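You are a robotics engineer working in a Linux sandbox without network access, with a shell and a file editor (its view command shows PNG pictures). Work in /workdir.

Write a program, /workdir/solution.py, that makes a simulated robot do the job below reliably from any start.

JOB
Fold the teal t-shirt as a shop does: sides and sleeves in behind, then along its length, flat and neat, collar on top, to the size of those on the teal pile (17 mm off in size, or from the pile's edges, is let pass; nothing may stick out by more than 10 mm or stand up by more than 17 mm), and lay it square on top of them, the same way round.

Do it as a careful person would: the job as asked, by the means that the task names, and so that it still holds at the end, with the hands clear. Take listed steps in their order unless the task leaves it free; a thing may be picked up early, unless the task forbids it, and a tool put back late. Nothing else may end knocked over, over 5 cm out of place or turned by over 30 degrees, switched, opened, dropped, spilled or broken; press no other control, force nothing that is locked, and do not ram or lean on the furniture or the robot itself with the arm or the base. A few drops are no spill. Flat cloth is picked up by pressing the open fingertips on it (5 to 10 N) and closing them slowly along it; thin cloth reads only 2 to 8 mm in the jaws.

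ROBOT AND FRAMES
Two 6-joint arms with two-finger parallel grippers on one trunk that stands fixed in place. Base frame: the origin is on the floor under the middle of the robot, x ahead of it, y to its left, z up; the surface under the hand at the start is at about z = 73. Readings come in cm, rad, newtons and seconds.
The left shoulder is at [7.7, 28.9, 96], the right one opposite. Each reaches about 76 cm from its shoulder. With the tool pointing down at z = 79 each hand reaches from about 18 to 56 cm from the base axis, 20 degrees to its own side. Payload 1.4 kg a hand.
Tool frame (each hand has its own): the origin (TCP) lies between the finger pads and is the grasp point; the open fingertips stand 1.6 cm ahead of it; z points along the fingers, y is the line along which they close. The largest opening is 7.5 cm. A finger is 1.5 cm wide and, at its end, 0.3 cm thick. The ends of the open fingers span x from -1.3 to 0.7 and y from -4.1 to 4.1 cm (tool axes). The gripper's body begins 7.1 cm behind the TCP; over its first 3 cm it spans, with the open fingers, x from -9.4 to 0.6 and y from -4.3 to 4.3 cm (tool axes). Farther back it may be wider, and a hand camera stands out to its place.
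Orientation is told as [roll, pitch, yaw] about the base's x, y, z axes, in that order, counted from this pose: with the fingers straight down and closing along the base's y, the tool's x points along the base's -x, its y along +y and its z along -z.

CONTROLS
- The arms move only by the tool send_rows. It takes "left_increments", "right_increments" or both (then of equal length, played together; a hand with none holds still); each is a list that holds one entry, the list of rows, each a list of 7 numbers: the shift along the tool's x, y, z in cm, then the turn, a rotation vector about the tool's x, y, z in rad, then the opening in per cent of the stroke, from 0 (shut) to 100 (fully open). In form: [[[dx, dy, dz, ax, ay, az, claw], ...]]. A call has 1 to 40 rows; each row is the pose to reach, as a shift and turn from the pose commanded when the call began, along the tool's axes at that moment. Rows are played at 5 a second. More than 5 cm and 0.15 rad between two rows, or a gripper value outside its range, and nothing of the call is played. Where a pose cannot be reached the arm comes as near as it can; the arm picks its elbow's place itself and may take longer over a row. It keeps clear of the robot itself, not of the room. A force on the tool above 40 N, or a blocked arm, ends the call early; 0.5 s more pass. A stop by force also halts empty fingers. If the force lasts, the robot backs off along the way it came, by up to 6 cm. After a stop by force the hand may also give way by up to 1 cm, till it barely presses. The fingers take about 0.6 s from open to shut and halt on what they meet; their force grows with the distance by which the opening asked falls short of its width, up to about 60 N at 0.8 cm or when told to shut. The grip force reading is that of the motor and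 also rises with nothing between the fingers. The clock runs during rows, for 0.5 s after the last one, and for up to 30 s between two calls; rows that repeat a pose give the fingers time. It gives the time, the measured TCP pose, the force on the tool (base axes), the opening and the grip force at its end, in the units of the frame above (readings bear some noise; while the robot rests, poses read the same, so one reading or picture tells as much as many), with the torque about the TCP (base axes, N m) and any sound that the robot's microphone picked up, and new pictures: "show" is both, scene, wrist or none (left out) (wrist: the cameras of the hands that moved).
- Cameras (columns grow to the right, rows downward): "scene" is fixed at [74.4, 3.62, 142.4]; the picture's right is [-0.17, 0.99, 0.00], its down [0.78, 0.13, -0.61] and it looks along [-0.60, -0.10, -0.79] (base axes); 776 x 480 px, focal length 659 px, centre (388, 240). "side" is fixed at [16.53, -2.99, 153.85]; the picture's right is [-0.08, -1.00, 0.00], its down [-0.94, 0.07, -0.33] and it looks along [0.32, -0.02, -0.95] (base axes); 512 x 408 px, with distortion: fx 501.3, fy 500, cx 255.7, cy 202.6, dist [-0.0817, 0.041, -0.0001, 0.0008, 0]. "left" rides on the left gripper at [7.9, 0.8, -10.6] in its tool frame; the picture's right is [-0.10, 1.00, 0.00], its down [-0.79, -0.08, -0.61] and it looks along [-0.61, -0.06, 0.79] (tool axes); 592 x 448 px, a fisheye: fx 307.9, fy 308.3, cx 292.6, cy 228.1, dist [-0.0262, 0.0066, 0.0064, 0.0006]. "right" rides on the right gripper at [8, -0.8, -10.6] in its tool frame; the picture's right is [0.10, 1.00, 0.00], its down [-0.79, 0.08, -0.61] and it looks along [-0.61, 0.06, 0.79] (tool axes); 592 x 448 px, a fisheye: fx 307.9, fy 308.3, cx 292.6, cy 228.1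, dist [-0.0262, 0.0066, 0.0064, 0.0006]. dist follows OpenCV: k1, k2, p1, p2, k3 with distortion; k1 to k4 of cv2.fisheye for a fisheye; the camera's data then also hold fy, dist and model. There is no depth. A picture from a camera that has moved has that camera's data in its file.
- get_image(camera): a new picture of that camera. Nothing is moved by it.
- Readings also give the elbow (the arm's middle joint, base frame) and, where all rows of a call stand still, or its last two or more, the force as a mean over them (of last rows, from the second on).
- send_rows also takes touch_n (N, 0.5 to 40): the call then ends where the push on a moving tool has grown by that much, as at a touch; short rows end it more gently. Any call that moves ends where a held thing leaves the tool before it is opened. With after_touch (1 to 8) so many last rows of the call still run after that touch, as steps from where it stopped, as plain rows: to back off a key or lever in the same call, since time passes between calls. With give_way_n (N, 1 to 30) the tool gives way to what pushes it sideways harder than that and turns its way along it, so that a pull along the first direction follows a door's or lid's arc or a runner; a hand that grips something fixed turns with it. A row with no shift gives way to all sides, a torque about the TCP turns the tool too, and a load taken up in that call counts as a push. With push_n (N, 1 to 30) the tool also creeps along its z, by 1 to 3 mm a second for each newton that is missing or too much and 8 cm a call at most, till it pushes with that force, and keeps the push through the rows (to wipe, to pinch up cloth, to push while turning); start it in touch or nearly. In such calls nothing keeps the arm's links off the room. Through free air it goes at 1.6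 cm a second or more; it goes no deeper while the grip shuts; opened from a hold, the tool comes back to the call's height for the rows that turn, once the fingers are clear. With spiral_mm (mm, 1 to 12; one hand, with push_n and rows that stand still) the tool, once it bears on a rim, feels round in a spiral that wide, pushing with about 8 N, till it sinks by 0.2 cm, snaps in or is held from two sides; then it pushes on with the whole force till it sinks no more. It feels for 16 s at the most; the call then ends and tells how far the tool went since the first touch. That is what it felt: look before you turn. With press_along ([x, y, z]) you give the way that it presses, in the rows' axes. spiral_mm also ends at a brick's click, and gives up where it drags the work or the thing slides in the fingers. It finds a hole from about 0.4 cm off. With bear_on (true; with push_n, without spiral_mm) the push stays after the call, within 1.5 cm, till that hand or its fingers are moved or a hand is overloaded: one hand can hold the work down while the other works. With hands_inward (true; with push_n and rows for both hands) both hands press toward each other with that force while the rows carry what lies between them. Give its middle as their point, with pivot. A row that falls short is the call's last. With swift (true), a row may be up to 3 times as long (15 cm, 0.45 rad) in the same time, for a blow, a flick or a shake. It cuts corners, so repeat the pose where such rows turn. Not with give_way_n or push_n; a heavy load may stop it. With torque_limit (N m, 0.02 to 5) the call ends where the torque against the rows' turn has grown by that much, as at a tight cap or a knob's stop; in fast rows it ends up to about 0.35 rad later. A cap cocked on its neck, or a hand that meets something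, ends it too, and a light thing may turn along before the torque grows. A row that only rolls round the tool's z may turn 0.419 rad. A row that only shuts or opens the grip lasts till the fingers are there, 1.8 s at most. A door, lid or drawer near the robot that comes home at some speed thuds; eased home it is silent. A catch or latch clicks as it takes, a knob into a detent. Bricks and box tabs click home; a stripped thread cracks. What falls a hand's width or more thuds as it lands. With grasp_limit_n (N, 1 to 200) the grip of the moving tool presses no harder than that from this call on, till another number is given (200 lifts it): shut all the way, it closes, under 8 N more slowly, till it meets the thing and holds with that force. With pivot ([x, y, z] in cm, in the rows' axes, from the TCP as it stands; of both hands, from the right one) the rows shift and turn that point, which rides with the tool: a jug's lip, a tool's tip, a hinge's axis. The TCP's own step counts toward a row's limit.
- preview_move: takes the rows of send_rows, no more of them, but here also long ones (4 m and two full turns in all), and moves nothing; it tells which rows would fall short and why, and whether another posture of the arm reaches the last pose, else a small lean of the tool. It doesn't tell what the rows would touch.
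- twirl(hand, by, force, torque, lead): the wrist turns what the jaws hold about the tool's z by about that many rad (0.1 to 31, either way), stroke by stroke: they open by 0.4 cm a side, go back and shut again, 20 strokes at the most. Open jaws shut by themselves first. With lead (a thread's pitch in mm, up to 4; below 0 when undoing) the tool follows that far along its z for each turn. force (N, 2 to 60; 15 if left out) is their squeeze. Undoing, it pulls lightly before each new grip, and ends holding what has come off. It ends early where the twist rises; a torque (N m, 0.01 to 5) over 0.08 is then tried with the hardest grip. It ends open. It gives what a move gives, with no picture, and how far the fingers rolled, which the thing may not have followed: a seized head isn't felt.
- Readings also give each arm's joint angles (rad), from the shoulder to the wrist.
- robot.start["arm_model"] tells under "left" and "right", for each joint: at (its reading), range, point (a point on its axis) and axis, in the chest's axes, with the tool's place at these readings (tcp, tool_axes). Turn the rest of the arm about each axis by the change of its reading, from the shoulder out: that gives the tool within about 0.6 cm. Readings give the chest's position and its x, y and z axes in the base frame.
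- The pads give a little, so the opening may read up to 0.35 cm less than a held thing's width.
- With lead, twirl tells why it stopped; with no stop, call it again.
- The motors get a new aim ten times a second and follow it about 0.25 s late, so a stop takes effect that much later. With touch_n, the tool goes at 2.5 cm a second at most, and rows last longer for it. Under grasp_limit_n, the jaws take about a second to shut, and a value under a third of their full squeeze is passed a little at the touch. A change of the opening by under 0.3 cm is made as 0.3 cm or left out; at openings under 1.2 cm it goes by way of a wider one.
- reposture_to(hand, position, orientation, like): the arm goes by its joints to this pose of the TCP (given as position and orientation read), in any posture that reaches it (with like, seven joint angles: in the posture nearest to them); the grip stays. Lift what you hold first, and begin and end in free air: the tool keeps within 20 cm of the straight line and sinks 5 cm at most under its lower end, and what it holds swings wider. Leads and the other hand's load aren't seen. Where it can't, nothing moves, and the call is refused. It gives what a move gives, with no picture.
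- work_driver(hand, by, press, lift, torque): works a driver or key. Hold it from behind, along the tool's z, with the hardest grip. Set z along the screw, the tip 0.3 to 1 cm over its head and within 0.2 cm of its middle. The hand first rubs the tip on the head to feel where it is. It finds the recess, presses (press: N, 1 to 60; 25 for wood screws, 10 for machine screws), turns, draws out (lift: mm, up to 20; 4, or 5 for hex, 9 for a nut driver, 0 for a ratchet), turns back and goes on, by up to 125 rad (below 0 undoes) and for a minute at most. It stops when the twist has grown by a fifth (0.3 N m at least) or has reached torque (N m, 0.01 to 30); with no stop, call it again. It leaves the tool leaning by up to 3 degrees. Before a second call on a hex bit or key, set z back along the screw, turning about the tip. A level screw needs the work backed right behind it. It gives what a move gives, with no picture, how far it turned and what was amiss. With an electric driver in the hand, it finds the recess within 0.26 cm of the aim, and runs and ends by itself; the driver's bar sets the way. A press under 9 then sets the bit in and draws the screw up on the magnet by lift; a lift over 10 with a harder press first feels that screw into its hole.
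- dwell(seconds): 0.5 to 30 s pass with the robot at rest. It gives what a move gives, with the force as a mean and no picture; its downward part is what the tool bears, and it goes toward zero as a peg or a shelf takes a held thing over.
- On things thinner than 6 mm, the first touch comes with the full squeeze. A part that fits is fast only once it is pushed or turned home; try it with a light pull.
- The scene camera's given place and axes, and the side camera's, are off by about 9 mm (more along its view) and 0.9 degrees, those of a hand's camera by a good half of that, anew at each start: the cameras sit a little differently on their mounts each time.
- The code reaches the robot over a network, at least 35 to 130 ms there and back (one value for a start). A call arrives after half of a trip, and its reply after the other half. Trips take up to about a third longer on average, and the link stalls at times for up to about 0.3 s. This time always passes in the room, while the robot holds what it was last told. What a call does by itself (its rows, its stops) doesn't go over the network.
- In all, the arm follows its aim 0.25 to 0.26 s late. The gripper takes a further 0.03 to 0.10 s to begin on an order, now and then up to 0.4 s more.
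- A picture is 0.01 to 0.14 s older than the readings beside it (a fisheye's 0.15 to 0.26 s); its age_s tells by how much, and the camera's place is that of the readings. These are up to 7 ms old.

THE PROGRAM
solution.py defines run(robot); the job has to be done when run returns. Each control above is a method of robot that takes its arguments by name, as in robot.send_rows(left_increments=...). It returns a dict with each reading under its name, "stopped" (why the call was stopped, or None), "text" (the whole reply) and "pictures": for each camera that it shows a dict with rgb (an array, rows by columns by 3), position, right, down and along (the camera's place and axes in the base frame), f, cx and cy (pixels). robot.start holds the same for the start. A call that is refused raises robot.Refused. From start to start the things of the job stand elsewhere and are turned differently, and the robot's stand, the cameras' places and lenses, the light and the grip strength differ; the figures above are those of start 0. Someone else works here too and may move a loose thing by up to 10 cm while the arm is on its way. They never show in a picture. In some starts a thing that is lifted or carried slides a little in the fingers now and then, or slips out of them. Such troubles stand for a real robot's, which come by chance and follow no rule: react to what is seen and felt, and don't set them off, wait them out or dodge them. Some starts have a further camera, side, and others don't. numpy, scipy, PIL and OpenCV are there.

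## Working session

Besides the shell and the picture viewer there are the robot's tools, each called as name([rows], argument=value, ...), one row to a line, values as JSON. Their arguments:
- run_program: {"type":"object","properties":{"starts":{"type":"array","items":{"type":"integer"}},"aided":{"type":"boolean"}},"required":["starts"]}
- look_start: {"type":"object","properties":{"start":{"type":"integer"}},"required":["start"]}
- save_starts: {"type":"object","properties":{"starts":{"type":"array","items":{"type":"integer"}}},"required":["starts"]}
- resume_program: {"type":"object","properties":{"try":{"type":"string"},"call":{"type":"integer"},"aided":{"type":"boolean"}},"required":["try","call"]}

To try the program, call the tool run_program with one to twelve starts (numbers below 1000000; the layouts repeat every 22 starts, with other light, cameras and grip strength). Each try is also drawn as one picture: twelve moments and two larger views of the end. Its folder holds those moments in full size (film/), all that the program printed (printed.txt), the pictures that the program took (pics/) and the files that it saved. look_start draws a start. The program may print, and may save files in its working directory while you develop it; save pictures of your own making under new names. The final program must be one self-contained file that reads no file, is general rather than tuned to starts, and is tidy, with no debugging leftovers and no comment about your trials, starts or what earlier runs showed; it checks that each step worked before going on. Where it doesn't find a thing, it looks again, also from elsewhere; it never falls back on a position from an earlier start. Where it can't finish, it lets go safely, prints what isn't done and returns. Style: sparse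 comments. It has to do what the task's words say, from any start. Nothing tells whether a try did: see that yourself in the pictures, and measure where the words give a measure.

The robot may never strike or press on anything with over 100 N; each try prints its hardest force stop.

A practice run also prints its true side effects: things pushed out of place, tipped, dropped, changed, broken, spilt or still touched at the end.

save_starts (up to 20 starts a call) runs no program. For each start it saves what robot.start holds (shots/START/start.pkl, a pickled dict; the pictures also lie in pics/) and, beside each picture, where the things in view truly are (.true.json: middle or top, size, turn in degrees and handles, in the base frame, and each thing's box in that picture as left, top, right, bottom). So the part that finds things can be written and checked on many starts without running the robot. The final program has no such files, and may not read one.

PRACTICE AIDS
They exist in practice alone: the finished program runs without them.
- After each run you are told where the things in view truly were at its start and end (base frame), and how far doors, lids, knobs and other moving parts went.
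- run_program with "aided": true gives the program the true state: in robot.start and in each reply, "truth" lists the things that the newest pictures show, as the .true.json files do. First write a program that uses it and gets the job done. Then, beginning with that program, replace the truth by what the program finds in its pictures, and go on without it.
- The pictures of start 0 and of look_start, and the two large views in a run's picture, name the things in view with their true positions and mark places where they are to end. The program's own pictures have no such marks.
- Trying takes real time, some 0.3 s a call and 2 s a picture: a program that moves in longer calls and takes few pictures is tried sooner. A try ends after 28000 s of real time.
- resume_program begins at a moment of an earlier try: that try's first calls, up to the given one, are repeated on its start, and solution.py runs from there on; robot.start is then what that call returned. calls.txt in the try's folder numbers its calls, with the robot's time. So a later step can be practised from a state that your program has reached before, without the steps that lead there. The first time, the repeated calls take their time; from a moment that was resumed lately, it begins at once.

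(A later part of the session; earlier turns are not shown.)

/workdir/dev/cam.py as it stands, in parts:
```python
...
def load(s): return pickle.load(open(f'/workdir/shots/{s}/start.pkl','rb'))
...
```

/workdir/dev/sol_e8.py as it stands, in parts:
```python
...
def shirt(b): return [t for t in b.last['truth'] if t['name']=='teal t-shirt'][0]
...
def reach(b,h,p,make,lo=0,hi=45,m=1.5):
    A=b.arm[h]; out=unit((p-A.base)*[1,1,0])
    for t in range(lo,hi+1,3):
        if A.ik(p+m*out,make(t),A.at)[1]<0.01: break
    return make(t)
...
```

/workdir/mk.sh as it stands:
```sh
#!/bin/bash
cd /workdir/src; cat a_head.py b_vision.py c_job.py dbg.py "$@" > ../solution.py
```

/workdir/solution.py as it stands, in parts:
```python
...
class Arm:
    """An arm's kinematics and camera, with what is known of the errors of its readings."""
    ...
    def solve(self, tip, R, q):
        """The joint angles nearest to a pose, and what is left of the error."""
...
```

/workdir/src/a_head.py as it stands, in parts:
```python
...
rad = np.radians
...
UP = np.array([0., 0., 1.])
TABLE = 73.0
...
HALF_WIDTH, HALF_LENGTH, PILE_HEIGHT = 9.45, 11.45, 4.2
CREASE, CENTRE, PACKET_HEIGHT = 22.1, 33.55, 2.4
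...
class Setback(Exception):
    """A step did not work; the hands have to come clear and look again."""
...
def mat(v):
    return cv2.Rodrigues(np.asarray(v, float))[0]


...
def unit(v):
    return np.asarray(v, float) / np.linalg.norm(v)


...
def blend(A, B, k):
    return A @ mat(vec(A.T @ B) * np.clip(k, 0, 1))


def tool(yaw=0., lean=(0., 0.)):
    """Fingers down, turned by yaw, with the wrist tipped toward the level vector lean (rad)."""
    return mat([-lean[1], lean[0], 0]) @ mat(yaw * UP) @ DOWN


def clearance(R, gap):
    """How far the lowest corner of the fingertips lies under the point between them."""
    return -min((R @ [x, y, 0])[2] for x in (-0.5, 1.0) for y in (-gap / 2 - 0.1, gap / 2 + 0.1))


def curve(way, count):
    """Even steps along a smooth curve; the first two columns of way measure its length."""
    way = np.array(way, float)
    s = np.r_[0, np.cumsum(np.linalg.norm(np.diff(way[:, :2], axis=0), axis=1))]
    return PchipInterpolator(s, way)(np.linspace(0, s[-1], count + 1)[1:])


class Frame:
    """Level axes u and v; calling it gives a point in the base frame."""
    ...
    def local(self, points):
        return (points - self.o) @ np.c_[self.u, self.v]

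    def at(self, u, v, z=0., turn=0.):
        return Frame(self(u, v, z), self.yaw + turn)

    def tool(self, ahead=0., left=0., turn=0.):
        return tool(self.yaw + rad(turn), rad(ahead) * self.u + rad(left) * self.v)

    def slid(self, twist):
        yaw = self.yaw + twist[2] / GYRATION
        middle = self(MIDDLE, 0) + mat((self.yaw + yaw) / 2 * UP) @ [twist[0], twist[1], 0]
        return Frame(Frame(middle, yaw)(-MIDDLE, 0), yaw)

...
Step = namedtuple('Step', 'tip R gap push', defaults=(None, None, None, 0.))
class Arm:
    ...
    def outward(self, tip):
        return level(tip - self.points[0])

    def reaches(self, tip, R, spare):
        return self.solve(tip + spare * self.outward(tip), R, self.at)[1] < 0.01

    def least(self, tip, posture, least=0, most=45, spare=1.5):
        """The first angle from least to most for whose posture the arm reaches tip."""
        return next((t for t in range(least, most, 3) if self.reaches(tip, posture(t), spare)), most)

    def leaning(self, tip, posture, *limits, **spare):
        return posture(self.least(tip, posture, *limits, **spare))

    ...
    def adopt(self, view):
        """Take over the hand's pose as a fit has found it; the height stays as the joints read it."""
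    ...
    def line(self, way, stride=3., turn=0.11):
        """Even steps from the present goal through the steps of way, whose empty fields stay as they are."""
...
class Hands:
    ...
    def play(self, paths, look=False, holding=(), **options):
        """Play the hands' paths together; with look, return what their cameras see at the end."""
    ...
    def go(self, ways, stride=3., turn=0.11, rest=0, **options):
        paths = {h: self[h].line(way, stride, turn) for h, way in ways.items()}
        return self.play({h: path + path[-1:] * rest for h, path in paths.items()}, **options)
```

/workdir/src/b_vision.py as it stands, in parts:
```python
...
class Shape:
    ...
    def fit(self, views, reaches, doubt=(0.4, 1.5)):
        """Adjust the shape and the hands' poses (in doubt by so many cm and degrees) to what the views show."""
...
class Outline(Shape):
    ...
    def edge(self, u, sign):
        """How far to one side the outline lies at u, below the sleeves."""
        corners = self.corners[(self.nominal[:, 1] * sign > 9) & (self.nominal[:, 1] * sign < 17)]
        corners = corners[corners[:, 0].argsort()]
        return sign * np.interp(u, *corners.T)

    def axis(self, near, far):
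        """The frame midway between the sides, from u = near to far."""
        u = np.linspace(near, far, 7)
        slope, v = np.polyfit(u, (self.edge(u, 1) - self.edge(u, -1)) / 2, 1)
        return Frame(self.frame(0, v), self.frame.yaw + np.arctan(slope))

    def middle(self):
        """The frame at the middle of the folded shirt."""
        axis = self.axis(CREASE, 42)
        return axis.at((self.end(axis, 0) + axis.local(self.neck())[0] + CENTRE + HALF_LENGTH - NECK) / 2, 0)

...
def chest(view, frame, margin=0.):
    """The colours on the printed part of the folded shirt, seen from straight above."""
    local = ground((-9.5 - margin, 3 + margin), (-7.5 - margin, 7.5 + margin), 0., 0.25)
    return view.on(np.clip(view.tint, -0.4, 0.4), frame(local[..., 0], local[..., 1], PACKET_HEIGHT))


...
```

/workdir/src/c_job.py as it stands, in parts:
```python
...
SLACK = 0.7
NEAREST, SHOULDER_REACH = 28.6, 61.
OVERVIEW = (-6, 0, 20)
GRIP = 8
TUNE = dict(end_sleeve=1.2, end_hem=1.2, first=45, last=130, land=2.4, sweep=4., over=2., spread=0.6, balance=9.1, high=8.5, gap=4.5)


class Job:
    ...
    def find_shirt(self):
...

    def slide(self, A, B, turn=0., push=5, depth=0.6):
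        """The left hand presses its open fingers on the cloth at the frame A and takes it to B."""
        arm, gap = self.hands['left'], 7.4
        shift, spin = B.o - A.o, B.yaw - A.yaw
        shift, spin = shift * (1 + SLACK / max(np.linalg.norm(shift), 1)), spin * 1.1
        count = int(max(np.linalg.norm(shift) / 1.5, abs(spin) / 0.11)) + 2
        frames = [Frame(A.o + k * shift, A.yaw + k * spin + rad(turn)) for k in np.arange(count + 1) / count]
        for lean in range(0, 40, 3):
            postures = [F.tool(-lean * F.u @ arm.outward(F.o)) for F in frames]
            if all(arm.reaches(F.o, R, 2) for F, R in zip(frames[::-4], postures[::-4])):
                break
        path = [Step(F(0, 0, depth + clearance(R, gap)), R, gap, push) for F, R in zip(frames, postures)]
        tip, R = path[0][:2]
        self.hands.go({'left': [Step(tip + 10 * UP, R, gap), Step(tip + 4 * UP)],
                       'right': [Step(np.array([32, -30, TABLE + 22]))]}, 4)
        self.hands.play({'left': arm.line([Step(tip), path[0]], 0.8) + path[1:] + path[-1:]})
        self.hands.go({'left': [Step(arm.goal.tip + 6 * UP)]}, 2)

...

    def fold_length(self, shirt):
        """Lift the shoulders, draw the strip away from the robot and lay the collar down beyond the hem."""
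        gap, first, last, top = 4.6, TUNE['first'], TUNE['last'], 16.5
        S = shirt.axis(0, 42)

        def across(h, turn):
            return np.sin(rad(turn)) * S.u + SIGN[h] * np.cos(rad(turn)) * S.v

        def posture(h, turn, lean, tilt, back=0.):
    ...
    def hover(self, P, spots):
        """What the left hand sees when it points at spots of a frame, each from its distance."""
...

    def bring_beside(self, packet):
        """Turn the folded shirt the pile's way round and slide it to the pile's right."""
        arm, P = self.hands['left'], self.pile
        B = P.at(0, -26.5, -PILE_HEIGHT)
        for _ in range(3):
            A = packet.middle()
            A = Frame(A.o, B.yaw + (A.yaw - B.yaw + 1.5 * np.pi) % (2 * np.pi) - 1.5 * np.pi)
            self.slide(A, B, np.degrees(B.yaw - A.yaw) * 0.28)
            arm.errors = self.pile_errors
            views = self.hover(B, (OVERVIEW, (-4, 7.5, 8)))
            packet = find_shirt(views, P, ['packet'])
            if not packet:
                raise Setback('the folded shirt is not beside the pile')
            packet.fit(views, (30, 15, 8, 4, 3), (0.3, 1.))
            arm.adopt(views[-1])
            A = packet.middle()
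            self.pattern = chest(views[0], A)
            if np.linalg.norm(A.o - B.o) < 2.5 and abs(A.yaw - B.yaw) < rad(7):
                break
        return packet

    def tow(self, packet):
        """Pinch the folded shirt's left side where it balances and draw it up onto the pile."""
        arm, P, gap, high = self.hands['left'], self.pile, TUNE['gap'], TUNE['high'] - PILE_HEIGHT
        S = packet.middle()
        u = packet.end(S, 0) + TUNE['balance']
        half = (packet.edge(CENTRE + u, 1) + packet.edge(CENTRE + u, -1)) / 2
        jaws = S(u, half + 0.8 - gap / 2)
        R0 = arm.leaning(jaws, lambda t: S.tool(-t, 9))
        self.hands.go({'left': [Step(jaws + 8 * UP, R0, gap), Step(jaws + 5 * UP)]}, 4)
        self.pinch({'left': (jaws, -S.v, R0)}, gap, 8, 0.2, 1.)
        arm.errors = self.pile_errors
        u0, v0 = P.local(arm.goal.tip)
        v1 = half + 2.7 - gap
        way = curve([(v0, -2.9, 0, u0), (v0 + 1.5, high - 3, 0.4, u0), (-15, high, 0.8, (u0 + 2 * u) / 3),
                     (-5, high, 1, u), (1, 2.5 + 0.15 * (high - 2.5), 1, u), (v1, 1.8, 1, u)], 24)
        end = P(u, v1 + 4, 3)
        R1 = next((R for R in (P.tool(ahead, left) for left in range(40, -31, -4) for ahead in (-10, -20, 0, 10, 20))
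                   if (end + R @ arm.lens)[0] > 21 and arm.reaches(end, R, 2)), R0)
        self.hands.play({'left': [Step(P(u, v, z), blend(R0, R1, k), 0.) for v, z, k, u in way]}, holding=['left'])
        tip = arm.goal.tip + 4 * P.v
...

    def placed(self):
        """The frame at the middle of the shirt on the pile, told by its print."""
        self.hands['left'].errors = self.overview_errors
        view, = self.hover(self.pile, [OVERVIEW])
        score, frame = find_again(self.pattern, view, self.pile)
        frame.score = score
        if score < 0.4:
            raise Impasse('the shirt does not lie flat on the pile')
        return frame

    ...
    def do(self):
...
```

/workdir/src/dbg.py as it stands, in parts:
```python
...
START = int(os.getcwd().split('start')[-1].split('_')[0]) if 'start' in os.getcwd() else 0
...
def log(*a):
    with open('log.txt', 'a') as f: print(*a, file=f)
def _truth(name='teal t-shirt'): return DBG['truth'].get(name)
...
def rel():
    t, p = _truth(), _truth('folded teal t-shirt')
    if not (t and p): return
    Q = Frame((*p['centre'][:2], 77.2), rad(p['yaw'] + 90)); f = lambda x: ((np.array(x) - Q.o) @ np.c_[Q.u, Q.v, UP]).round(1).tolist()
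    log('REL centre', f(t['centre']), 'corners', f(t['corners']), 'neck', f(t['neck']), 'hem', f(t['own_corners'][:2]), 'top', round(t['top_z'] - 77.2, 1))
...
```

View /workdir/dev/m.png

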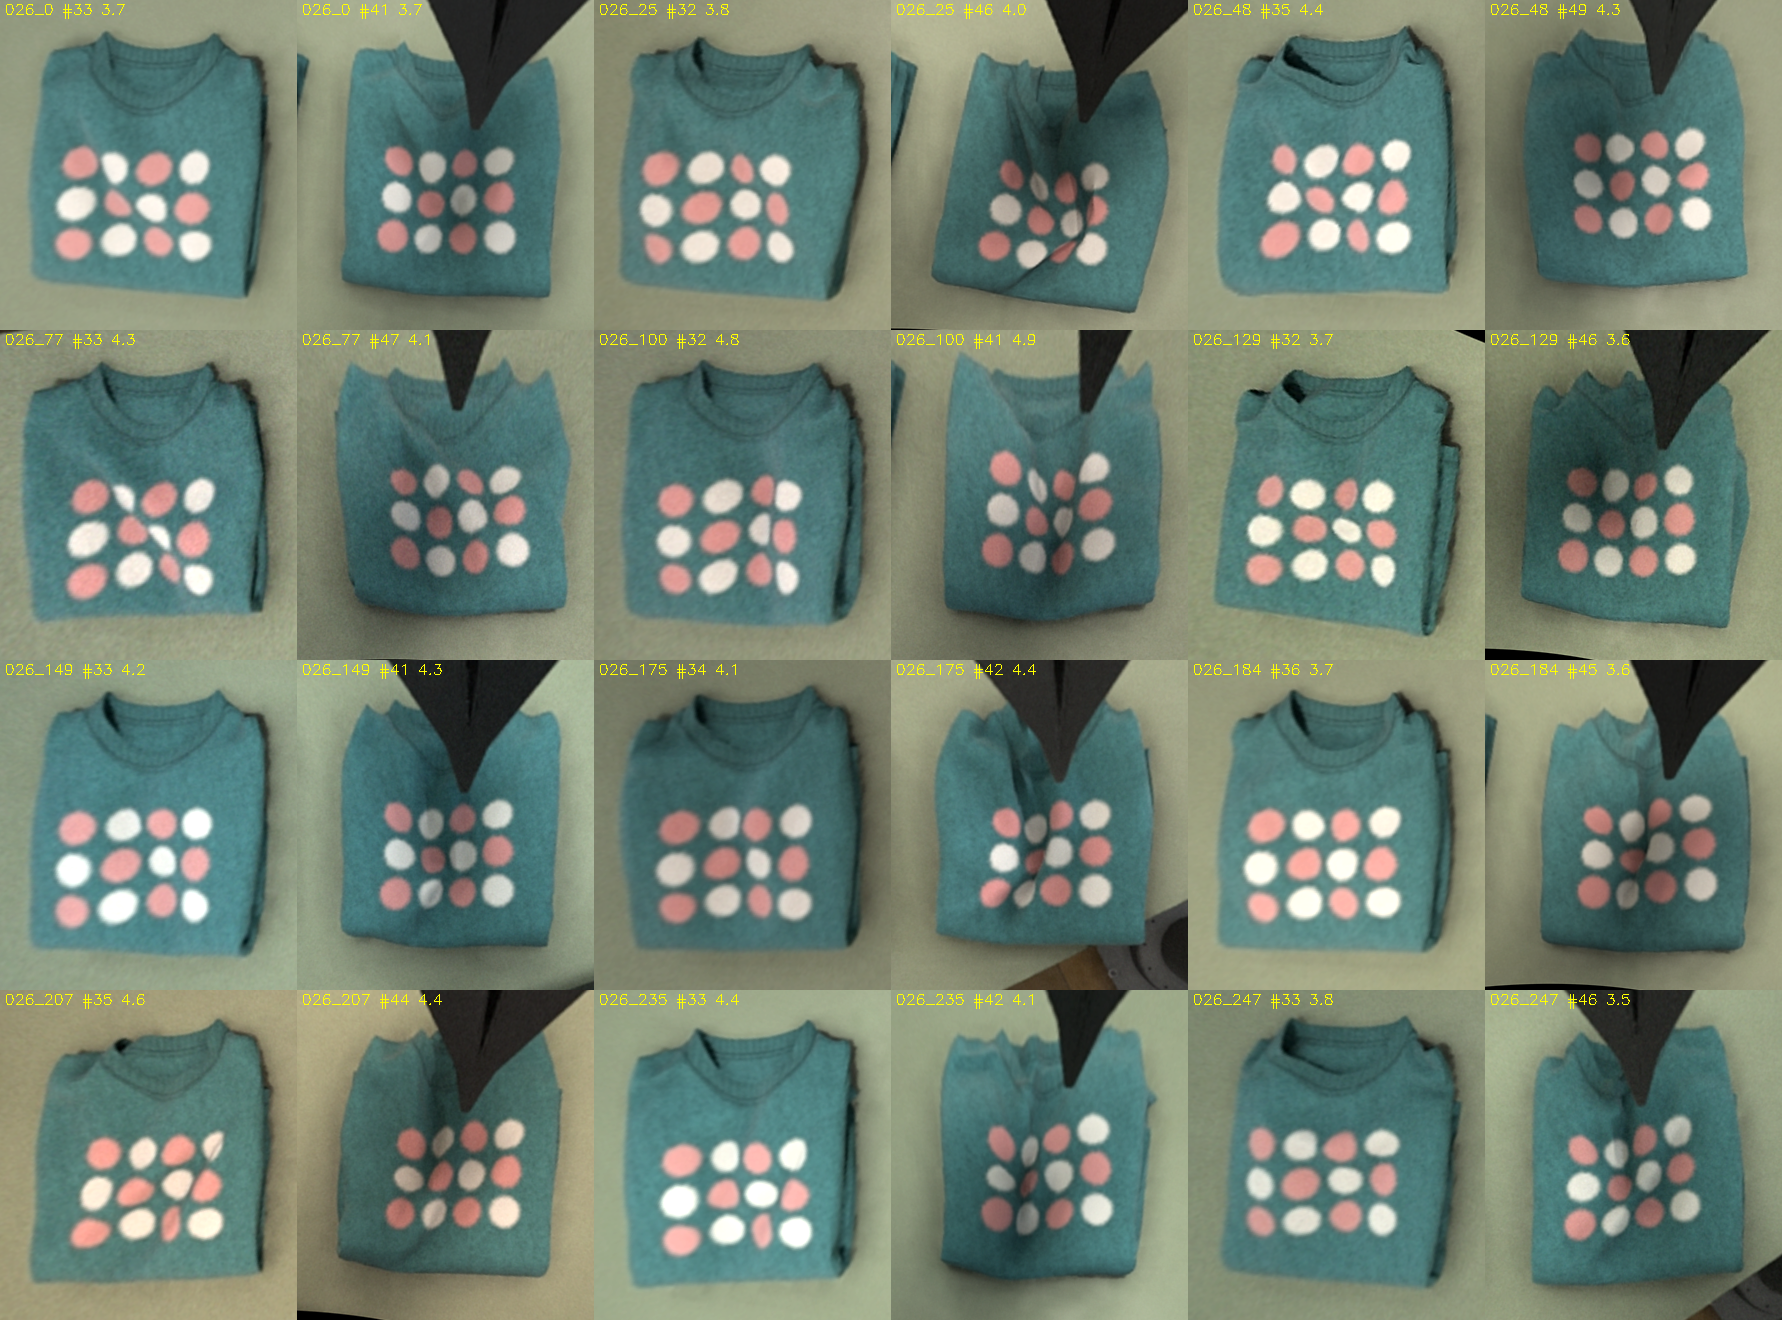

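```bash
cd /workdir; cp src/c_job.py dev/c_job_026.py; python3 - <<'E'
import re
s=open('src/c_job.py').read()
a=s.index('    def slide(self'); b=s.index('    def fold_length')
s=s[:a]+'''    def slide(self, A, B, via=(), turn=0., push=5, depth=0.6):
        """The left hand presses its open fingers on the cloth at the frame A and takes it to B.

        Cloth that slides turns without wrinkling, so the turn is spread over the way.
        """
        arm, gap = self.hands['left'], 7.4
        way = [A.o, *via, B.o]
        way[-1] = B.o + SLACK * unit(B.o - way[-2])
        length = np.linalg.norm(np.diff(way, axis=0), axis=1).sum()
        points = [A.o, *curve(way, int(length / 1.3) + 2)]
        frames = [Frame(point, A.yaw + min(1, k) * (B.yaw - A.yaw) + rad(turn))
                  for point, k in zip(points, np.linspace(0, 1.15, len(points)))]
        for lean in range(0, 40, 3):
            postures = [F.tool(-lean * F.u @ arm.outward(F.o)) for F in frames]
            if all(arm.reaches(F.o, R, 2) for F, R in zip(frames[::-4], postures[::-4])):
                break
        path = [Step(F(0, 0, depth + clearance(R, gap)), R, gap, push) for F, R in zip(frames, postures)]
        tip, R = path[0][:2]
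        self.hands.go({'left': [Step(tip + 10 * UP, R, gap), Step(tip + 4 * UP)],
                       'right': [Step(np.array([30, -36, TABLE + 22]))]}, 4)
        self.hands.play({'left': arm.line([Step(tip), path[0]], 0.8) + path[1:] + path[-1:]})
        self.hands.go({'left': [Step(arm.goal.tip + 6 * UP)]}, 2)

    def draw_near(self, shirt):
        """Pull the strip toward the robot till its shoulders are in easy reach."""
        S = shirt.axis(0, 42)
        way = S(42.5, 0)[0] - SHOULDER_REACH
        A = S.at(NEAREST + way - S.o[0], 0)
        aside = np.clip(S(42.5, 0)[1] - A.o[1], -way / 2, way / 2)
        self.slide(A, Frame(A.o + [-way, aside, 0], A.yaw - aside / 30), push=4, depth=0.3)

'''+s[b:]
a=s.index('    def bring_beside'); b=s.index('    def placed')
s=s[:a]+'''    def bring_beside(self, packet):
        """Turn the folded shirt the pile's way round and slide it to the pile's right."""
        arm, P = self.hands['left'], self.pile
        B = P.at(0, -26.5, -PILE_HEIGHT)
        for _ in range(3):
            A = packet.middle()
            A = Frame(A.o, B.yaw + (A.yaw - B.yaw + 1.5 * np.pi) % (2 * np.pi) - 1.5 * np.pi)
            via = DETOUR if abs(A.yaw - B.yaw) > 1 else [B(0, -7)]
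            self.slide(A, B, via, np.degrees(B.yaw - A.yaw) * 0.28, TUNE['push'])
            arm.errors = self.pile_errors
            views = self.hover(B, (OVERVIEW, (-4, 7.5, 8)))
            packet = find_shirt(views, P, ['packet'])
            if not packet:
                raise Setback('the folded shirt is not beside the pile')
            packet.fit(views, (30, 15, 8, 4, 3), (0.3, 1.))
            arm.adopt(views[-1])
            A = packet.middle()
            self.pattern = chest(views[0], A)
            if np.linalg.norm(A.o - B.o) < 2.5 and abs(A.yaw - B.yaw) < rad(7):
                break
        return packet

    def scoop(self, edge, gap):
        """One finger pins the folded shirt while the other slides along the table, in under its left edge."""
        arm, (first, last) = self.hands['left'], TUNE['tilts']
        lean = arm.least(edge(0, -2), lambda t: edge.rolled(-t, last), 0, 36)

        def step(opening, z=0.2, push=0.):
            tilt = last + (first - last) * opening / gap
            R = edge.rolled(-lean, tilt)
            return Step(edge(0, 1 - gap + opening / 2 * np.cos(rad(tilt)), clearance(R, opening) + z), R, opening, push)

        self.hands.go({'left': [step(gap, 8), step(gap, 4)]}, 4)
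        self.hands.go({'left': [step(gap, 1.2), step(gap), step(gap, push=8)]}, 0.6, grasp_limit_n=GRIP)
        path = [step(opening, push=8) for opening in np.arange(gap - 0.5, 1.4, -0.5)]
        self.hands.play({'left': path + path[-1:] + [step(0.8, push=8)._replace(gap=0.)] * 4}, grasp_limit_n=TUNE['grip'])
        self.hands.go({'left': [Step(arm.goal.tip + UP), Step(arm.goal.tip + 5 * UP + 0.5 * edge.v)]}, 1., rest=1,
                      holding=['left'], look=True)

    def tow(self, packet):
        """Take the folded shirt's left side where it balances and draw it up onto the pile."""
        arm, P, gap, high = self.hands['left'], self.pile, TUNE['gap'], TUNE['high']
        S = packet.middle()
        u = packet.end(S, 0) + TUNE['balance']
        half = (packet.edge(CENTRE + u, 1) + packet.edge(CENTRE + u, -1)) / 2
        self.scoop(S.at(u, half), gap)
        arm.errors = self.pile_errors
        (u0, v0), R0 = P.local(arm.goal.tip), arm.goal.R
        v1 = half + 3.4 - gap
        way = curve([(v0, arm.goal.tip[2] - P.o[2], 0, u0), (-15, 4.3, 0.5, (u0 + 2 * u) / 3), (-5, high - 1.5, 0.8, u),
                     (v1 - 3.5, high, 1, u), (v1 - 1.2, high - 2.5, 1, u), (v1, 1.8, 1, u)], 27)
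        end = P(u, v1 + 4, 3)
        R1 = next((R for R in (P.rolled(ahead, left) for left in range(40, -31, -4) for ahead in (-10, -20, 0, 10, 20))
                   if (end + R @ arm.lens)[0] > 21 and arm.reaches(end, R, 2) and arm.reaches(P(u, v1 - 3, high), R, 2)), R0)
        self.hands.play({'left': [Step(P(u, v, z), blend(R0, R1, k), 0.) for v, z, k, u in way]}, holding=['left'])
        tip = arm.goal.tip + 4 * P.v
        self.hands.go({'left': [Step(gap=2.5), Step(), Step(tip + 2.2 * UP), Step(tip - 3 * P.v + 9 * UP)]}, 1.5)

'''+s[b:]
s=s.replace("GRIP = 8\n","GRIP = 8\nDETOUR = np.array([(41., -10., TABLE), (52., -3., TABLE)])\n")
s=s.replace("balance=9.1, high=8.5, gap=4.5)","balance=9.8, high=7., gap=5.5, tilts=(12, 35), push=5, grip=8)")
open('src/c_job.py','w').write(s)
s=open('src/a_head.py').read()
s=s.replace('''    def slid(self, twist):''','''    def rolled(self, ahead, left):
        return mat(-rad(left) * self.u) @ self.tool(ahead)

    def slid(self, twist):''')
open('src/a_head.py','w').write(s)
E
cat > src/x8.py <<'E'


def report(J, tag, more=True):
    F = J.placed(); log('PLACED', tag, round(float(F.score), 2), J.pile.local(F.o), np.degrees(F.yaw - J.pile.yaw).round(1)); state(J, tag); rel()
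    if more: J.hover(J.pile, [(-3, -7, 15), (-3, 7, 15)])
    return F
def state(J, tag):
    P = J.pile; t, p = _truth(), _truth('folded teal t-shirt'); f = lambda x: ((np.array(x) - P.o) @ np.c_[P.u, P.v, UP]).round(1).tolist()
    log('STATE', tag, 'c', f(t['centre']), 'corners', f(t['corners']), 'neck', f(t['neck']), 'hem', f(t['own_corners'][:2]), 'top', round(t['top_z'] - 77.2, 1), 'pile', f(p['centre'])[:2], round(p['yaw'] + 90 - np.degrees(P.yaw), 1))
def pat(J, F, spots, z0=1.2):
    arm = J.hands['left']; arm.errors = J.pile_errors
    for u, v in spots:
        R = arm.leaning(F(u, v), lambda t: F.tool(-t), 0)
        J.hands.go({'left': [Step(F(u, v, 6), R, 0.)]}, 4)
        J.hands.go({'left': [Step(F(u, v, z0)), Step(push=2.), Step(push=2.), Step(F(u, v, 6))]}, 1.2)
def experiment(robot):
    k = START // 22
    TUNE.update(end_hem=[-0.2, -1.2][k % 2], high=[7., 6.][k // 2 % 2], push=[5, 3.5][k // 6 % 2])
    TUNE.update([dict(gap=4.5, tilts=(18, 35)), dict(gap=5.5, tilts=(12, 35)), dict(gap=6.5, tilts=(10, 35), grip=14)][k % 3]); log(TUNE)
    J = Job(robot); J.placed0 = J.placed; J.placed = lambda: None; J.do(); J.placed = J.placed0
    try: F = report(J, 'tow')
    except Impasse: state(J, 'wrecked'); return
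    pat(J, F, [(-8.5, 6.5), (-8.5, -6.5), (-2, 6.5), (-2, -6.5)]); report(J, 'pat')
E
./mk.sh x8.py; (python3 dev/mock2.py q 0 25 48 77 100 129 > /tmp/m1.txt 2>&1 &  python3 dev/mock2.py q 149 175 184 207 235 247 > /tmp/m2.txt 2>&1; wait); cat /tmp/m1.txt /tmp/m2.txt | grep -vE "^(PLACED|STATE)"
```

```text
== 0 #62 hover t=161.0
#7 pinch t=20.8 gap 2.6 at 0/10 stand 0.6 elbow 37
#8 pinch t=23.2 gap 4.6 at 0/9 stand 0.6 elbow 40
#28 pinch t=73.6 gap 0.9 at 3/4 stand 31.3 elbow 56
#29 fold_length t=77.6 gap 0.7 at 0/17 stand 27.2 swift elbow 68
== 25 #62 hover t=162.0
#6 fold_side t=19.4 gap 1.3 at 15/18 stand 1.3 swift elbow 37
#7 pinch t=21.8 gap 2.1 at 0/9 stand 0.7 elbow 40
#8 pinch t=24.2 gap 3.8 at 0/9 stand 0.7 elbow 43
#9 pinch t=25.6 gap 0.9 at 3/4 stand 1.6 elbow 42
#28 pinch t=74.6 gap 0.9 at 3/4 stand 31.1 elbow 54
#29 fold_length t=78.6 gap 0.7 at 0/17 stand 27.2 swift elbow 67
== 48 #65 hover t=175.2
#9 fold_side t=27.6 gap 1.0 at 15/18 stand 1.3 swift elbow 35
#10 pinch t=30.0 gap 1.8 at 0/9 stand 0.7 elbow 38
#11 pinch t=32.4 gap 3.5 at 0/9 stand 0.7 elbow 41
#12 pinch t=33.8 gap 0.6 at 3/4 stand 1.6 elbow 41
#31 pinch t=82.6 gap 0.9 at 3/4 stand 30.9 elbow 53
#32 fold_length t=86.6 gap 0.7 at 0/17 stand 27.1 swift elbow 66
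== 77 #62 hover t=161.8
#7 pinch t=20.2 gap 2.3 at 0/10 stand 0.8 elbow 37
#8 pinch t=22.6 gap 4.3 at 0/9 stand 0.8 elbow 40
#28 pinch t=72.8 gap 0.9 at 3/4 stand 31.1 elbow 55
#29 fold_length t=76.8 gap 0.7 at 0/17 stand 27.2 swift elbow 68
#36 survey t=94.2 gap 50.2 at 2/3 stand 21.9 swift elbow 30
#38 slide t=108.4 gap 20.6 at 15/40 stand 12.4 swift elbow 23 lean 6
#39 slide t=111.0 gap 38.7 at 0/10 stand 15.7 elbow 23 lean 7
#40 slide t=112.2 gap 44.8 at 2/3 stand 15.7 elbow 23 lean 6
#43 scoop t=117.8 gap 51.1 at 0/4 stand 15.7 swift elbow 30
#58 pat t=153.6 gap 51.4 at 3/4 stand 15.7 elbow 31
#59 pat t=156.4 gap 51.5 at 8/11 stand 15.7 elbow 31
== 100 #62 hover t=162.6
#14 pinch t=39.8 gap 2.8 at 0/10 stand 0.6 elbow 40
#15 pinch t=42.2 gap 4.9 at 0/9 stand 0.5 elbow 43
#28 pinch t=73.4 gap 0.9 at 3/4 stand 31.5 elbow 56
#29 fold_length t=77.4 gap 0.7 at 0/17 stand 27.3 swift elbow 68
#38 slide t=108.8 gap 19.7 at 0/40 stand 12.9 swift elbow 24
#39 slide t=111.0 gap 41.9 at 0/8 stand 15.7 elbow 24
#40 slide t=112.2 gap 45.7 at 2/3 stand 15.7 elbow 24
#43 scoop t=117.8 gap 51.1 at 0/4 stand 15.7 elbow 24
== 129 #62 hover t=164.2
#28 pinch t=73.6 gap 0.9 at 3/4 stand 31.3 elbow 54
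#29 fold_length t=77.6 gap 0.7 at 0/17 stand 27.2 swift elbow 66
== 149 #62 hover t=165.6
#14 pinch t=40.4 gap 2.6 at 0/10 stand 0.7 elbow 38
#15 pinch t=42.8 gap 4.7 at 0/9 stand 0.7 elbow 42
#28 pinch t=74.2 gap 0.9 at 3/4 stand 31.4 elbow 56
#29 fold_length t=78.2 gap 0.7 at 0/17 stand 27.3 swift elbow 68
#36 survey t=96.4 gap 51.2 at 2/3 stand 21.4 swift elbow 35 lean 7
#39 slide t=113.8 gap 39.3 at 0/17 stand -1.2 elbow 117
#40 slide t=115.0 gap 48.7 at 0/3 stand -0.2 elbow 159
== 175 #62 hover t=162.2
#7 pinch t=20.4 gap 2.5 at 0/10 stand 0.7 elbow 38
#8 pinch t=22.8 gap 4.6 at 0/9 stand 0.7 elbow 42
#28 pinch t=73.0 gap 0.9 at 3/4 stand 31.4 elbow 56
#29 fold_length t=77.0 gap 0.7 at 0/17 stand 27.2 swift elbow 68
== 184 #61 hover t=160.8
#7 pinch t=21.8 gap 2.8 at 0/10 stand 0.8 elbow 40
#8 pinch t=24.2 gap 4.8 at 0/9 stand 0.8 elbow 44
#28 pinch t=74.8 gap 0.9 at 3/4 stand 31.6 elbow 56
#29 fold_length t=78.8 gap 0.7 at 0/17 stand 27.3 swift elbow 67
#38 slide t=108.8 gap 20.0 at 0/38 stand 12.4 swift elbow 23
== 207 #62 hover t=162.8
#14 pinch t=40.4 gap 2.7 at 0/10 stand 0.8 elbow 40
#15 pinch t=42.8 gap 4.8 at 0/9 stand 0.8 elbow 43
#28 pinch t=74.2 gap 0.9 at 3/4 stand 31.5 elbow 55
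#29 fold_length t=78.2 gap 0.7 at 0/17 stand 27.3 swift elbow 67
== 235 #62 hover t=161.8
#28 pinch t=74.0 gap 0.9 at 3/4 stand 31.5 elbow 56
#29 fold_length t=78.0 gap 0.7 at 0/17 stand 27.3 swift elbow 68
== 247 #62 hover t=163.2
#28 pinch t=73.6 gap 0.9 at 3/4 stand 31.5 elbow 55
#29 fold_length t=77.6 gap 0.7 at 0/17 stand 27.3 swift elbow 67
#36 survey t=95.2 gap 48.1 at 2/3 stand 21.9 swift elbow 36 lean 7
#39 slide t=111.2 gap 36.9 at 0/11 stand 0.9 elbow 115
```

```bash
cd /workdir; cat > /tmp/a.py <<'E'
import sys; sys.path[:0]=['/workdir','/workdir/dev']
from cam import load
import solution as S, numpy as np
A=S.Arm('left',load(0)); print(np.degrees(A.low).round(),np.degrees(A.high).round())
for p in ((41,0,74),(41,-10,74),(50,-3,74),(60,21,74),(32,31,74),(35,5,74)):
    print(p,[ (y,int(np.degrees(A.solve(np.array(p,float),S.tool(S.rad(y)),A.at)[0][5])),round(A.solve(np.array(p,float),S.tool(S.rad(y)),A.at)[1],1)) for y in (-170,-150,-130,-90,0,50,80)])
E
python3 /tmp/a.py | sed 's/np.float64//g'
```

```text
[-148.  -88.    2.  -88.    2. -118.] [173. 118. 175.  88. 178. 118.]
(41, 0, 74) [(-170, -115, (0.4)), (-150, -103, (0.0)), (-130, -83, (0.0)), (-90, -45, (0.0)), (0, 37, (0.0)), (50, 84, (0.0)), (80, 115, (0.0))]
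(41, -10, 74) [(-170, -115, (0.0)), (-150, -96, (0.0)), (-130, -76, (0.1)), (-90, -38, (0.4)), (0, 46, (0.4)), (50, 93, (0.0)), (80, 115, (0.4))]
(50, -3, 74) [(-170, -115, (0.6)), (-150, -108, (0.0)), (-130, -88, (0.2)), (-90, -50, (0.5)), (0, 35, (0.6)), (50, 82, (0.2)), (80, 112, (0.0))]
(60, 21, 74) [(-170, -115, (2.5)), (-150, -115, (1.0)), (-130, -115, (0.0)), (-90, -76, (0.3)), (0, 9, (0.7)), (50, 56, (0.5)), (80, 85, (0.2))]
(32, 31, 74) [(-170, -115, (2.0)), (-150, -115, (1.1)), (-130, -115, (0.3)), (-90, -81, (0.0)), (0, -1, (0.0)), (50, 40, (0.0)), (80, 68, (0.0))]
(35, 5, 74) [(-170, -115, (0.3)), (-150, -102, (0.0)), (-130, -82, (0.0)), (-90, -44, (0.0)), (0, 36, (0.0)), (50, 83, (0.0)), (80, 114, (0.0))]
```

```bash
cd /workdir; python3 - <<'E'
s=open('src/c_job.py').read()
a=s.index('        for lean in range(0, 40, 3):\n            postures'); b=s.index('        path = [Step(F(0, 0, depth')
s=s[:a]+'''
        def posture(F, lean):
            return F.tool(-lean * F.u @ arm.outward(F.o))

        needed = {i: arm.least(frames[i].o, lambda t: posture(frames[i], t), 0, 36, 2)
                  for i in range(len(frames) - 1, -1, -3)}
        postures = [posture(F, max(lean - 1.5 * abs(i - j) for j, lean in needed.items()))
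                    for i, F in enumerate(frames)]
'''+s[b:]
s=s.replace("""            via = DETOUR if abs(A.yaw - B.yaw) > 1 else [B(0, -7)]
            self.slide(A, B, via, np.degrees(B.yaw - A.yaw) * 0.28, TUNE['push'])
""","""            via, turn = (DETOUR, 35) if abs(A.yaw - B.yaw) > 1 else ([B(-2, -6)], 0)
            self.slide(A, B, via, turn, TUNE['push'])
""").replace("(52., -3., TABLE)","(50., -3., TABLE)")
open('src/c_job.py','w').write(s)
E
./mk.sh x8.py; (python3 dev/mock2.py q 0 25 48 77 100 129 5 6 > /tmp/m1.txt 2>&1 &  python3 dev/mock2.py q 149 175 184 207 235 247 10 16 > /tmp/m2.txt 2>&1; wait); cat /tmp/m1.txt /tmp/m2.txt | grep -vE "^(PLACED|STATE)|pinch|fold_"
```

```text
== 0 #62 hover t=160.4
== 25 #62 hover t=161.8
== 48 #65 hover t=175.2
== 77 #62 hover t=161.8
#36 survey t=94.2 gap 50.2 at 2/3 stand 21.9 swift elbow 30
#39 slide t=111.4 gap 40.3 at 0/9 stand 15.7 elbow 23
#40 slide t=112.6 gap 44.3 at 2/3 stand 15.7 elbow 23
#43 scoop t=117.8 gap 51.1 at 0/4 stand 15.7 swift elbow 30
#58 pat t=153.6 gap 51.4 at 3/4 stand 15.7 elbow 31
#59 pat t=156.4 gap 51.5 at 8/11 stand 15.7 elbow 31
== 100 #62 hover t=162.6
#38 slide t=109.4 gap 16.0 at 10/40 stand 11.2 swift elbow 24
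#39 slide t=111.4 gap 42.2 at 0/7 stand 15.7 elbow 24
#40 slide t=112.6 gap 44.6 at 2/3 stand 15.7 elbow 24
#43 scoop t=117.8 gap 51.1 at 0/4 stand 15.7 elbow 24
== 129 #62 hover t=164.0
== 5 #62 hover t=161.8
#36 survey t=95.2 gap 48.1 at 2/3 stand 21.9 swift elbow 36 lean 7
== 6 #61 hover t=159.4
#36 survey t=93.8 gap 48.6 at 2/3 stand 21.9 swift elbow 46 lean 7
== 149 #62 hover t=164.4
#36 survey t=96.2 gap 51.2 at 2/3 stand 21.4 swift elbow 35 lean 7
== 175 #62 hover t=161.6
== 184 #61 hover t=160.4
== 207 #62 hover t=162.2
== 235 #62 hover t=161.8
== 247 #62 hover t=162.4
#36 survey t=95.2 gap 48.1 at 2/3 stand 21.9 swift elbow 36 lean 7
== 10 #62 hover t=164.6
== 16 #62 hover t=160.4
```

run_program(starts=[0,25,48,77,100,129,149,175,184,207,235,247], aided=true)

```text
start 0: the program ran to its end; ended at 215 s after 67 calls; force stops 0; side effects: none; picture: runs/030_start0/film.png
truly, at the start (base frame, cm): teal t-shirt middle [48.6, -5.9, 73.2], its own corners (two of the hem, then the upper outer ends) [[23.1, -18.7, 73.2], [28.3, 14.2, 73.2], [63.9, 17.2, 73.3], [56.0, -32.6, 73.3]], the middle of its top edge [68.6, -9.1, 73.2], 100% lying open; folded teal t-shirt middle [43.7, 36.8, 76.1], turned -108.0 degrees; folded teal t-shirt middle [44.3, 35.9, 74.0], turned -111.0 degrees
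truly, at the end (base frame, cm): teal t-shirt middle [40.8, 32.6, 77.4], its own corners (two of the hem, then the upper outer ends) [[45.9, 24.3, 74.2], [40.2, 19.3, 74.0], [40.0, 26.1, 74.2], [46.7, 35.3, 77.2]], the middle of its top edge [51.8, 35.8, 77.3], 33% lying open; folded teal t-shirt middle [43.8, 37.2, 76.1], turned -110.0 degrees; folded teal t-shirt middle [44.3, 36.0, 74.0], turned -111.0 degrees

start 25: the program ran to its end; ended at 194 s after 58 calls; force stops 0; side effects: none; picture: runs/030_start25/film.png
truly, at the start (base frame, cm): teal t-shirt middle [46.7, -8.5, 73.2], its own corners (two of the hem, then the upper outer ends) [[31.1, -32.4, 73.2], [19.0, -1.4, 73.2], [48.2, 19.2, 73.3], [66.5, -27.8, 73.3]], the middle of its top edge [65.6, -1.1, 73.2], 100% lying open; folded teal t-shirt middle [32.0, 32.0, 76.1], turned -82.0 degrees; folded teal t-shirt middle [33.3, 31.8, 74.0], turned -85.0 degrees
truly, at the end (base frame, cm): teal t-shirt middle [30.0, 31.5, 78.6], its own corners (two of the hem, then the upper outer ends) [[39.0, 34.7, 78.2], [38.0, 30.4, 78.2], [32.8, 23.8, 78.8], [27.5, 32.9, 78.1]], the middle of its top edge [41.0, 33.2, 77.5], 28% lying open; folded teal t-shirt middle [32.0, 32.0, 76.1], turned -83.0 degrees; folded teal t-shirt middle [33.3, 31.8, 74.0], turned -85.0 degrees
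error

start 48: the program ran to its end; ended at 257 s after 86 calls; force stops 1, the hardest at 40 N; side effects: none; picture: runs/030_start48/film.png
truly, at the start (base frame, cm): teal t-shirt middle [43.4, 9.3, 73.2], its own corners (two of the hem, then the upper outer ends) [[17.3, -2.2, 73.2], [24.2, 30.3, 73.2], [59.8, 31.6, 73.3], [49.4, -17.8, 73.3]], the middle of its top edge [63.2, 5.1, 73.2], 100% lying open; folded teal t-shirt middle [40.1, 60.3, 76.1], turned -72.0 degrees; folded teal t-shirt middle [41.4, 60.3, 74.0], turned -75.0 degrees
truly, at the end (base frame, cm): teal t-shirt middle [39.0, 59.4, 78.3], its own corners (two of the hem, then the upper outer ends) [[43.9, 65.2, 78.3], [47.5, 58.0, 78.2], [43.1, 58.0, 77.7], [36.8, 62.4, 78.2]], the middle of its top edge [49.3, 64.8, 77.3], 31% lying open; folded teal t-shirt middle [40.0, 60.4, 76.1], turned -72.0 degrees; folded teal t-shirt middle [41.4, 60.3, 74.0], turned -75.0 degrees

start 77: the program ran to its end; ended at 216 s after 70 calls; force stops 0; side effects: none; picture: runs/030_start77/film.png
truly, at the start (base frame, cm): teal t-shirt middle [51.4, -2.6, 73.2], its own corners (two of the hem, then the upper outer ends) [[30.0, -21.4, 73.2], [26.8, 11.7, 73.2], [60.4, 23.6, 73.3], [65.3, -26.7, 73.3]], the middle of its top edge [71.6, -0.7, 73.2], 100% lying open
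truly, at the end (base frame, cm): teal t-shirt middle [51.0, 45.5, 78.3], its own corners (two of the hem, then the upper outer ends) [[56.6, 50.1, 77.3], [60.0, 43.8, 78.2], [54.6, 40.5, 78.1], [50.4, 48.7, 77.7]], the middle of its top edge [61.3, 49.5, 77.3], 31% lying open; folded teal t-shirt middle [52.9, 48.3, 76.1], turned -80.0 degrees; folded teal t-shirt middle [54.4, 46.9, 74.0], turned -79.0 degrees

start 100: the program ran to its end; ended at 207 s after 67 calls; force stops 0; side effects: none; picture: runs/030_start100/film.png
truly, at the start (base frame, cm): teal t-shirt middle [53.3, 9.3, 73.2], its own corners (two of the hem, then the upper outer ends) [[29.0, -5.6, 73.2], [31.5, 27.6, 73.2], [66.7, 33.6, 73.3], [62.9, -16.8, 73.3]], the middle of its top edge [73.5, 7.7, 73.2], 100% lying open; folded teal t-shirt middle [50.8, 46.6, 76.1], turned -71.0 degrees; folded teal t-shirt middle [52.1, 46.5, 74.0], turned -73.0 degrees
truly, at the end (base frame, cm): teal t-shirt middle [49.4, 47.8, 78.4], its own corners (two of the hem, then the upper outer ends) [[55.0, 54.8, 77.8], [57.2, 48.8, 78.0], [47.9, 53.3, 78.7], [50.7, 46.9, 77.7]], the middle of its top edge [58.3, 55.4, 77.3], 29% lying open; folded teal t-shirt middle [50.8, 46.6, 76.1], turned -71.0 degrees; folded teal t-shirt middle [52.1, 46.5, 74.0], turned -73.0 degrees

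start 129: the program ran to its end; ended at 269 s after 94 calls; force stops 4, the hardest at 40 N; side effects: child tee is still touched; picture: runs/030_start129/film.png
truly, at the start (base frame, cm): teal t-shirt middle [43.3, -3.4, 73.2], its own corners (two of the hem, then the upper outer ends) [[17.4, -15.3, 73.2], [23.7, 17.3, 73.2], [59.4, 19.2, 73.3], [49.8, -30.4, 73.3]], the middle of its top edge [63.2, -7.3, 73.2], 100% lying open; folded teal t-shirt middle [34.0, 49.2, 76.1], turned -59.0 degrees; folded teal t-shirt middle [35.2, 48.7, 74.0], turned -62.0 degrees
truly, at the end (base frame, cm): teal t-shirt middle [44.7, 26.3, 74.3], its own corners (two of the hem, then the upper outer ends) [[51.0, 31.9, 73.9], [56.9, 20.7, 74.2], [46.4, 29.2, 74.0], [43.7, 27.4, 73.5]], the middle of its top edge [54.9, 32.4, 73.2], 30% lying open; folded teal t-shirt middle [34.0, 49.2, 76.1], turned -59.0 degrees; folded teal t-shirt middle [35.2, 48.7, 74.0], turned -62.0 degrees
error

start 149: the program ran to its end; ended at 209 s after 67 calls; force stops 0; side effects: none; picture: runs/030_start149/film.png
truly, at the start (base frame, cm): teal t-shirt middle [46.2, 11.1, 73.2], its own corners (two of the hem, then the upper outer ends) [[26.1, -9.1, 73.2], [20.6, 23.7, 73.2], [53.4, 37.9, 73.3], [61.7, -11.9, 73.3]], the middle of its top edge [66.2, 14.4, 73.2], 100% lying open; folded teal t-shirt middle [41.5, 55.5, 76.1], turned -111.0 degrees; folded teal t-shirt middle [42.1, 54.8, 74.0], turned -114.0 degrees
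truly, at the end (base frame, cm): teal t-shirt middle [38.0, 50.9, 77.1], its own corners (two of the hem, then the upper outer ends) [[39.7, 38.3, 74.5], [36.7, 37.8, 74.8], [32.7, 45.4, 73.8], [44.6, 53.8, 77.3]], the middle of its top edge [49.6, 52.4, 77.3], 33% lying open; folded teal t-shirt middle [41.9, 56.5, 76.1], turned -115.0 degrees; folded teal t-shirt middle [42.1, 55.0, 74.0], turned -115.0 degrees

start 175: the program ran to its end; ended at 213 s after 67 calls; force stops 0; side effects: none; picture: runs/030_start175/film.png
truly, at the start (base frame, cm): teal t-shirt middle [51.2, -4.0, 73.2], its own corners (two of the hem, then the upper outer ends) [[29.2, -22.1, 73.2], [27.0, 11.2, 73.2], [61.0, 22.0, 73.3], [64.3, -28.4, 73.3]], the middle of its top edge [71.4, -2.7, 73.2], 100% lying open; folded teal t-shirt middle [45.2, 46.9, 76.1], turned -111.0 degrees; folded teal t-shirt middle [45.8, 46.2, 74.0], turned -113.0 degrees
truly, at the end (base frame, cm): teal t-shirt middle [44.1, 47.9, 78.4], its own corners (two of the hem, then the upper outer ends) [[53.0, 49.0, 78.3], [50.4, 41.7, 78.5], [41.7, 43.7, 77.9], [43.3, 52.0, 78.4]], the middle of its top edge [56.0, 46.1, 77.3], 30% lying open; folded teal t-shirt middle [45.3, 47.1, 76.1], turned -111.0 degrees; folded teal t-shirt middle [45.8, 46.2, 74.0], turned -113.0 degrees

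start 184: the program ran to its end; ended at 280 s after 100 calls; force stops 2, the hardest at 40 N; side effects: none; picture: runs/030_start184/film.png
truly, at the start (base frame, cm): teal t-shirt middle [47.6, -15.5, 73.2], its own corners (two of the hem, then the upper outer ends) [[24.6, -32.3, 73.2], [24.3, 1.0, 73.2], [58.9, 9.8, 73.3], [59.3, -40.6, 73.3]], the middle of its top edge [67.9, -15.4, 73.2], 100% lying open; folded teal t-shirt middle [38.9, 30.3, 76.1], turned -83.0 degrees; folded teal t-shirt middle [40.2, 30.1, 74.0], turned -85.0 degrees
truly, at the end (base frame, cm): teal t-shirt middle [37.3, 30.4, 78.6], its own corners (two of the hem, then the upper outer ends) [[44.8, 33.3, 77.9], [45.4, 29.2, 78.9], [38.0, 30.8, 77.7], [34.0, 35.7, 78.5]], the middle of its top edge [47.3, 34.1, 77.3], 27% lying open; folded teal t-shirt middle [38.9, 30.3, 76.1], turned -83.0 degrees; folded teal t-shirt middle [40.2, 30.1, 74.0], turned -85.0 degrees

start 207: the program ran to its end; ended at 209 s after 70 calls; force stops 0; side effects: none; picture: runs/030_start207/film.png
truly, at the start (base frame, cm): teal t-shirt middle [47.3, 10.7, 73.2], its own corners (two of the hem, then the upper outer ends) [[24.4, -6.3, 73.2], [23.9, 27.0, 73.2], [58.4, 36.1, 73.3], [59.2, -14.3, 73.3]], the middle of its top edge [67.6, 11.0, 73.2], 100% lying open; folded teal t-shirt middle [30.8, 44.9, 76.1], turned -85.0 degrees; folded teal t-shirt middle [32.2, 44.5, 74.0], turned -88.0 degrees
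truly, at the end (base frame, cm): teal t-shirt middle [29.6, 38.8, 77.1], its own corners (two of the hem, then the upper outer ends) [[36.7, 30.8, 74.6], [32.9, 26.8, 74.5], [30.1, 29.2, 74.0], [33.5, 40.6, 77.5]], the middle of its top edge [39.7, 43.5, 77.3], 33% lying open; folded teal t-shirt middle [30.8, 44.9, 76.1], turned -85.0 degrees; folded teal t-shirt middle [32.2, 44.5, 74.0], turned -88.0 degrees

start 235: the program ran to its end; ended at 173 s after 56 calls; force stops 0; side effects: none; picture: runs/030_start235/film.png
truly, at the start (base frame, cm): teal t-shirt middle [43.4, -6.4, 73.2], its own corners (two of the hem, then the upper outer ends) [[19.3, -21.6, 73.2], [21.3, 11.6, 73.2], [56.5, 18.0, 73.3], [53.3, -32.3, 73.3]], the middle of its top edge [63.7, -7.7, 73.2], 100% lying open
truly, at the end (base frame, cm): teal t-shirt middle [47.3, 36.8, 77.2], its own corners (two of the hem, then the upper outer ends) [[55.9, 31.8, 76.2], [51.9, 24.1, 74.0], [46.9, 33.3, 76.0], [48.9, 43.3, 77.3]], the middle of its top edge [54.2, 40.8, 77.3], 32% lying open; folded teal t-shirt middle [48.8, 43.6, 76.1], turned -85.0 degrees; folded teal t-shirt middle [50.3, 42.6, 74.0], turned -84.0 degrees
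error

start 247: the program ran to its end; ended at 208 s after 63 calls; force stops 0; side effects: none; picture: runs/030_start247/film.png
truly, at the start (base frame, cm): teal t-shirt middle [51.7, 5.4, 73.2], its own corners (two of the hem, then the upper outer ends) [[29.1, -11.9, 73.2], [28.1, 21.4, 73.2], [62.4, 31.0, 73.3], [63.9, -19.5, 73.3]], the middle of its top edge [72.0, 6.0, 73.2], 100% lying open; folded teal t-shirt middle [46.9, 44.9, 76.1], turned -119.0 degrees; folded teal t-shirt middle [47.2, 44.2, 74.0], turned -122.0 degrees
truly, at the end (base frame, cm): teal t-shirt middle [45.6, 46.2, 78.3], its own corners (two of the hem, then the upper outer ends) [[52.3, 43.5, 78.2], [51.0, 39.6, 78.2], [44.6, 41.6, 78.4], [46.3, 50.3, 78.2]], the middle of its top edge [56.5, 41.2, 77.3], 32% lying open; folded teal t-shirt middle [47.8, 46.2, 76.1], turned -123.0 degrees; folded teal t-shirt middle [47.4, 44.4, 74.0], turned -123.0 degrees
```

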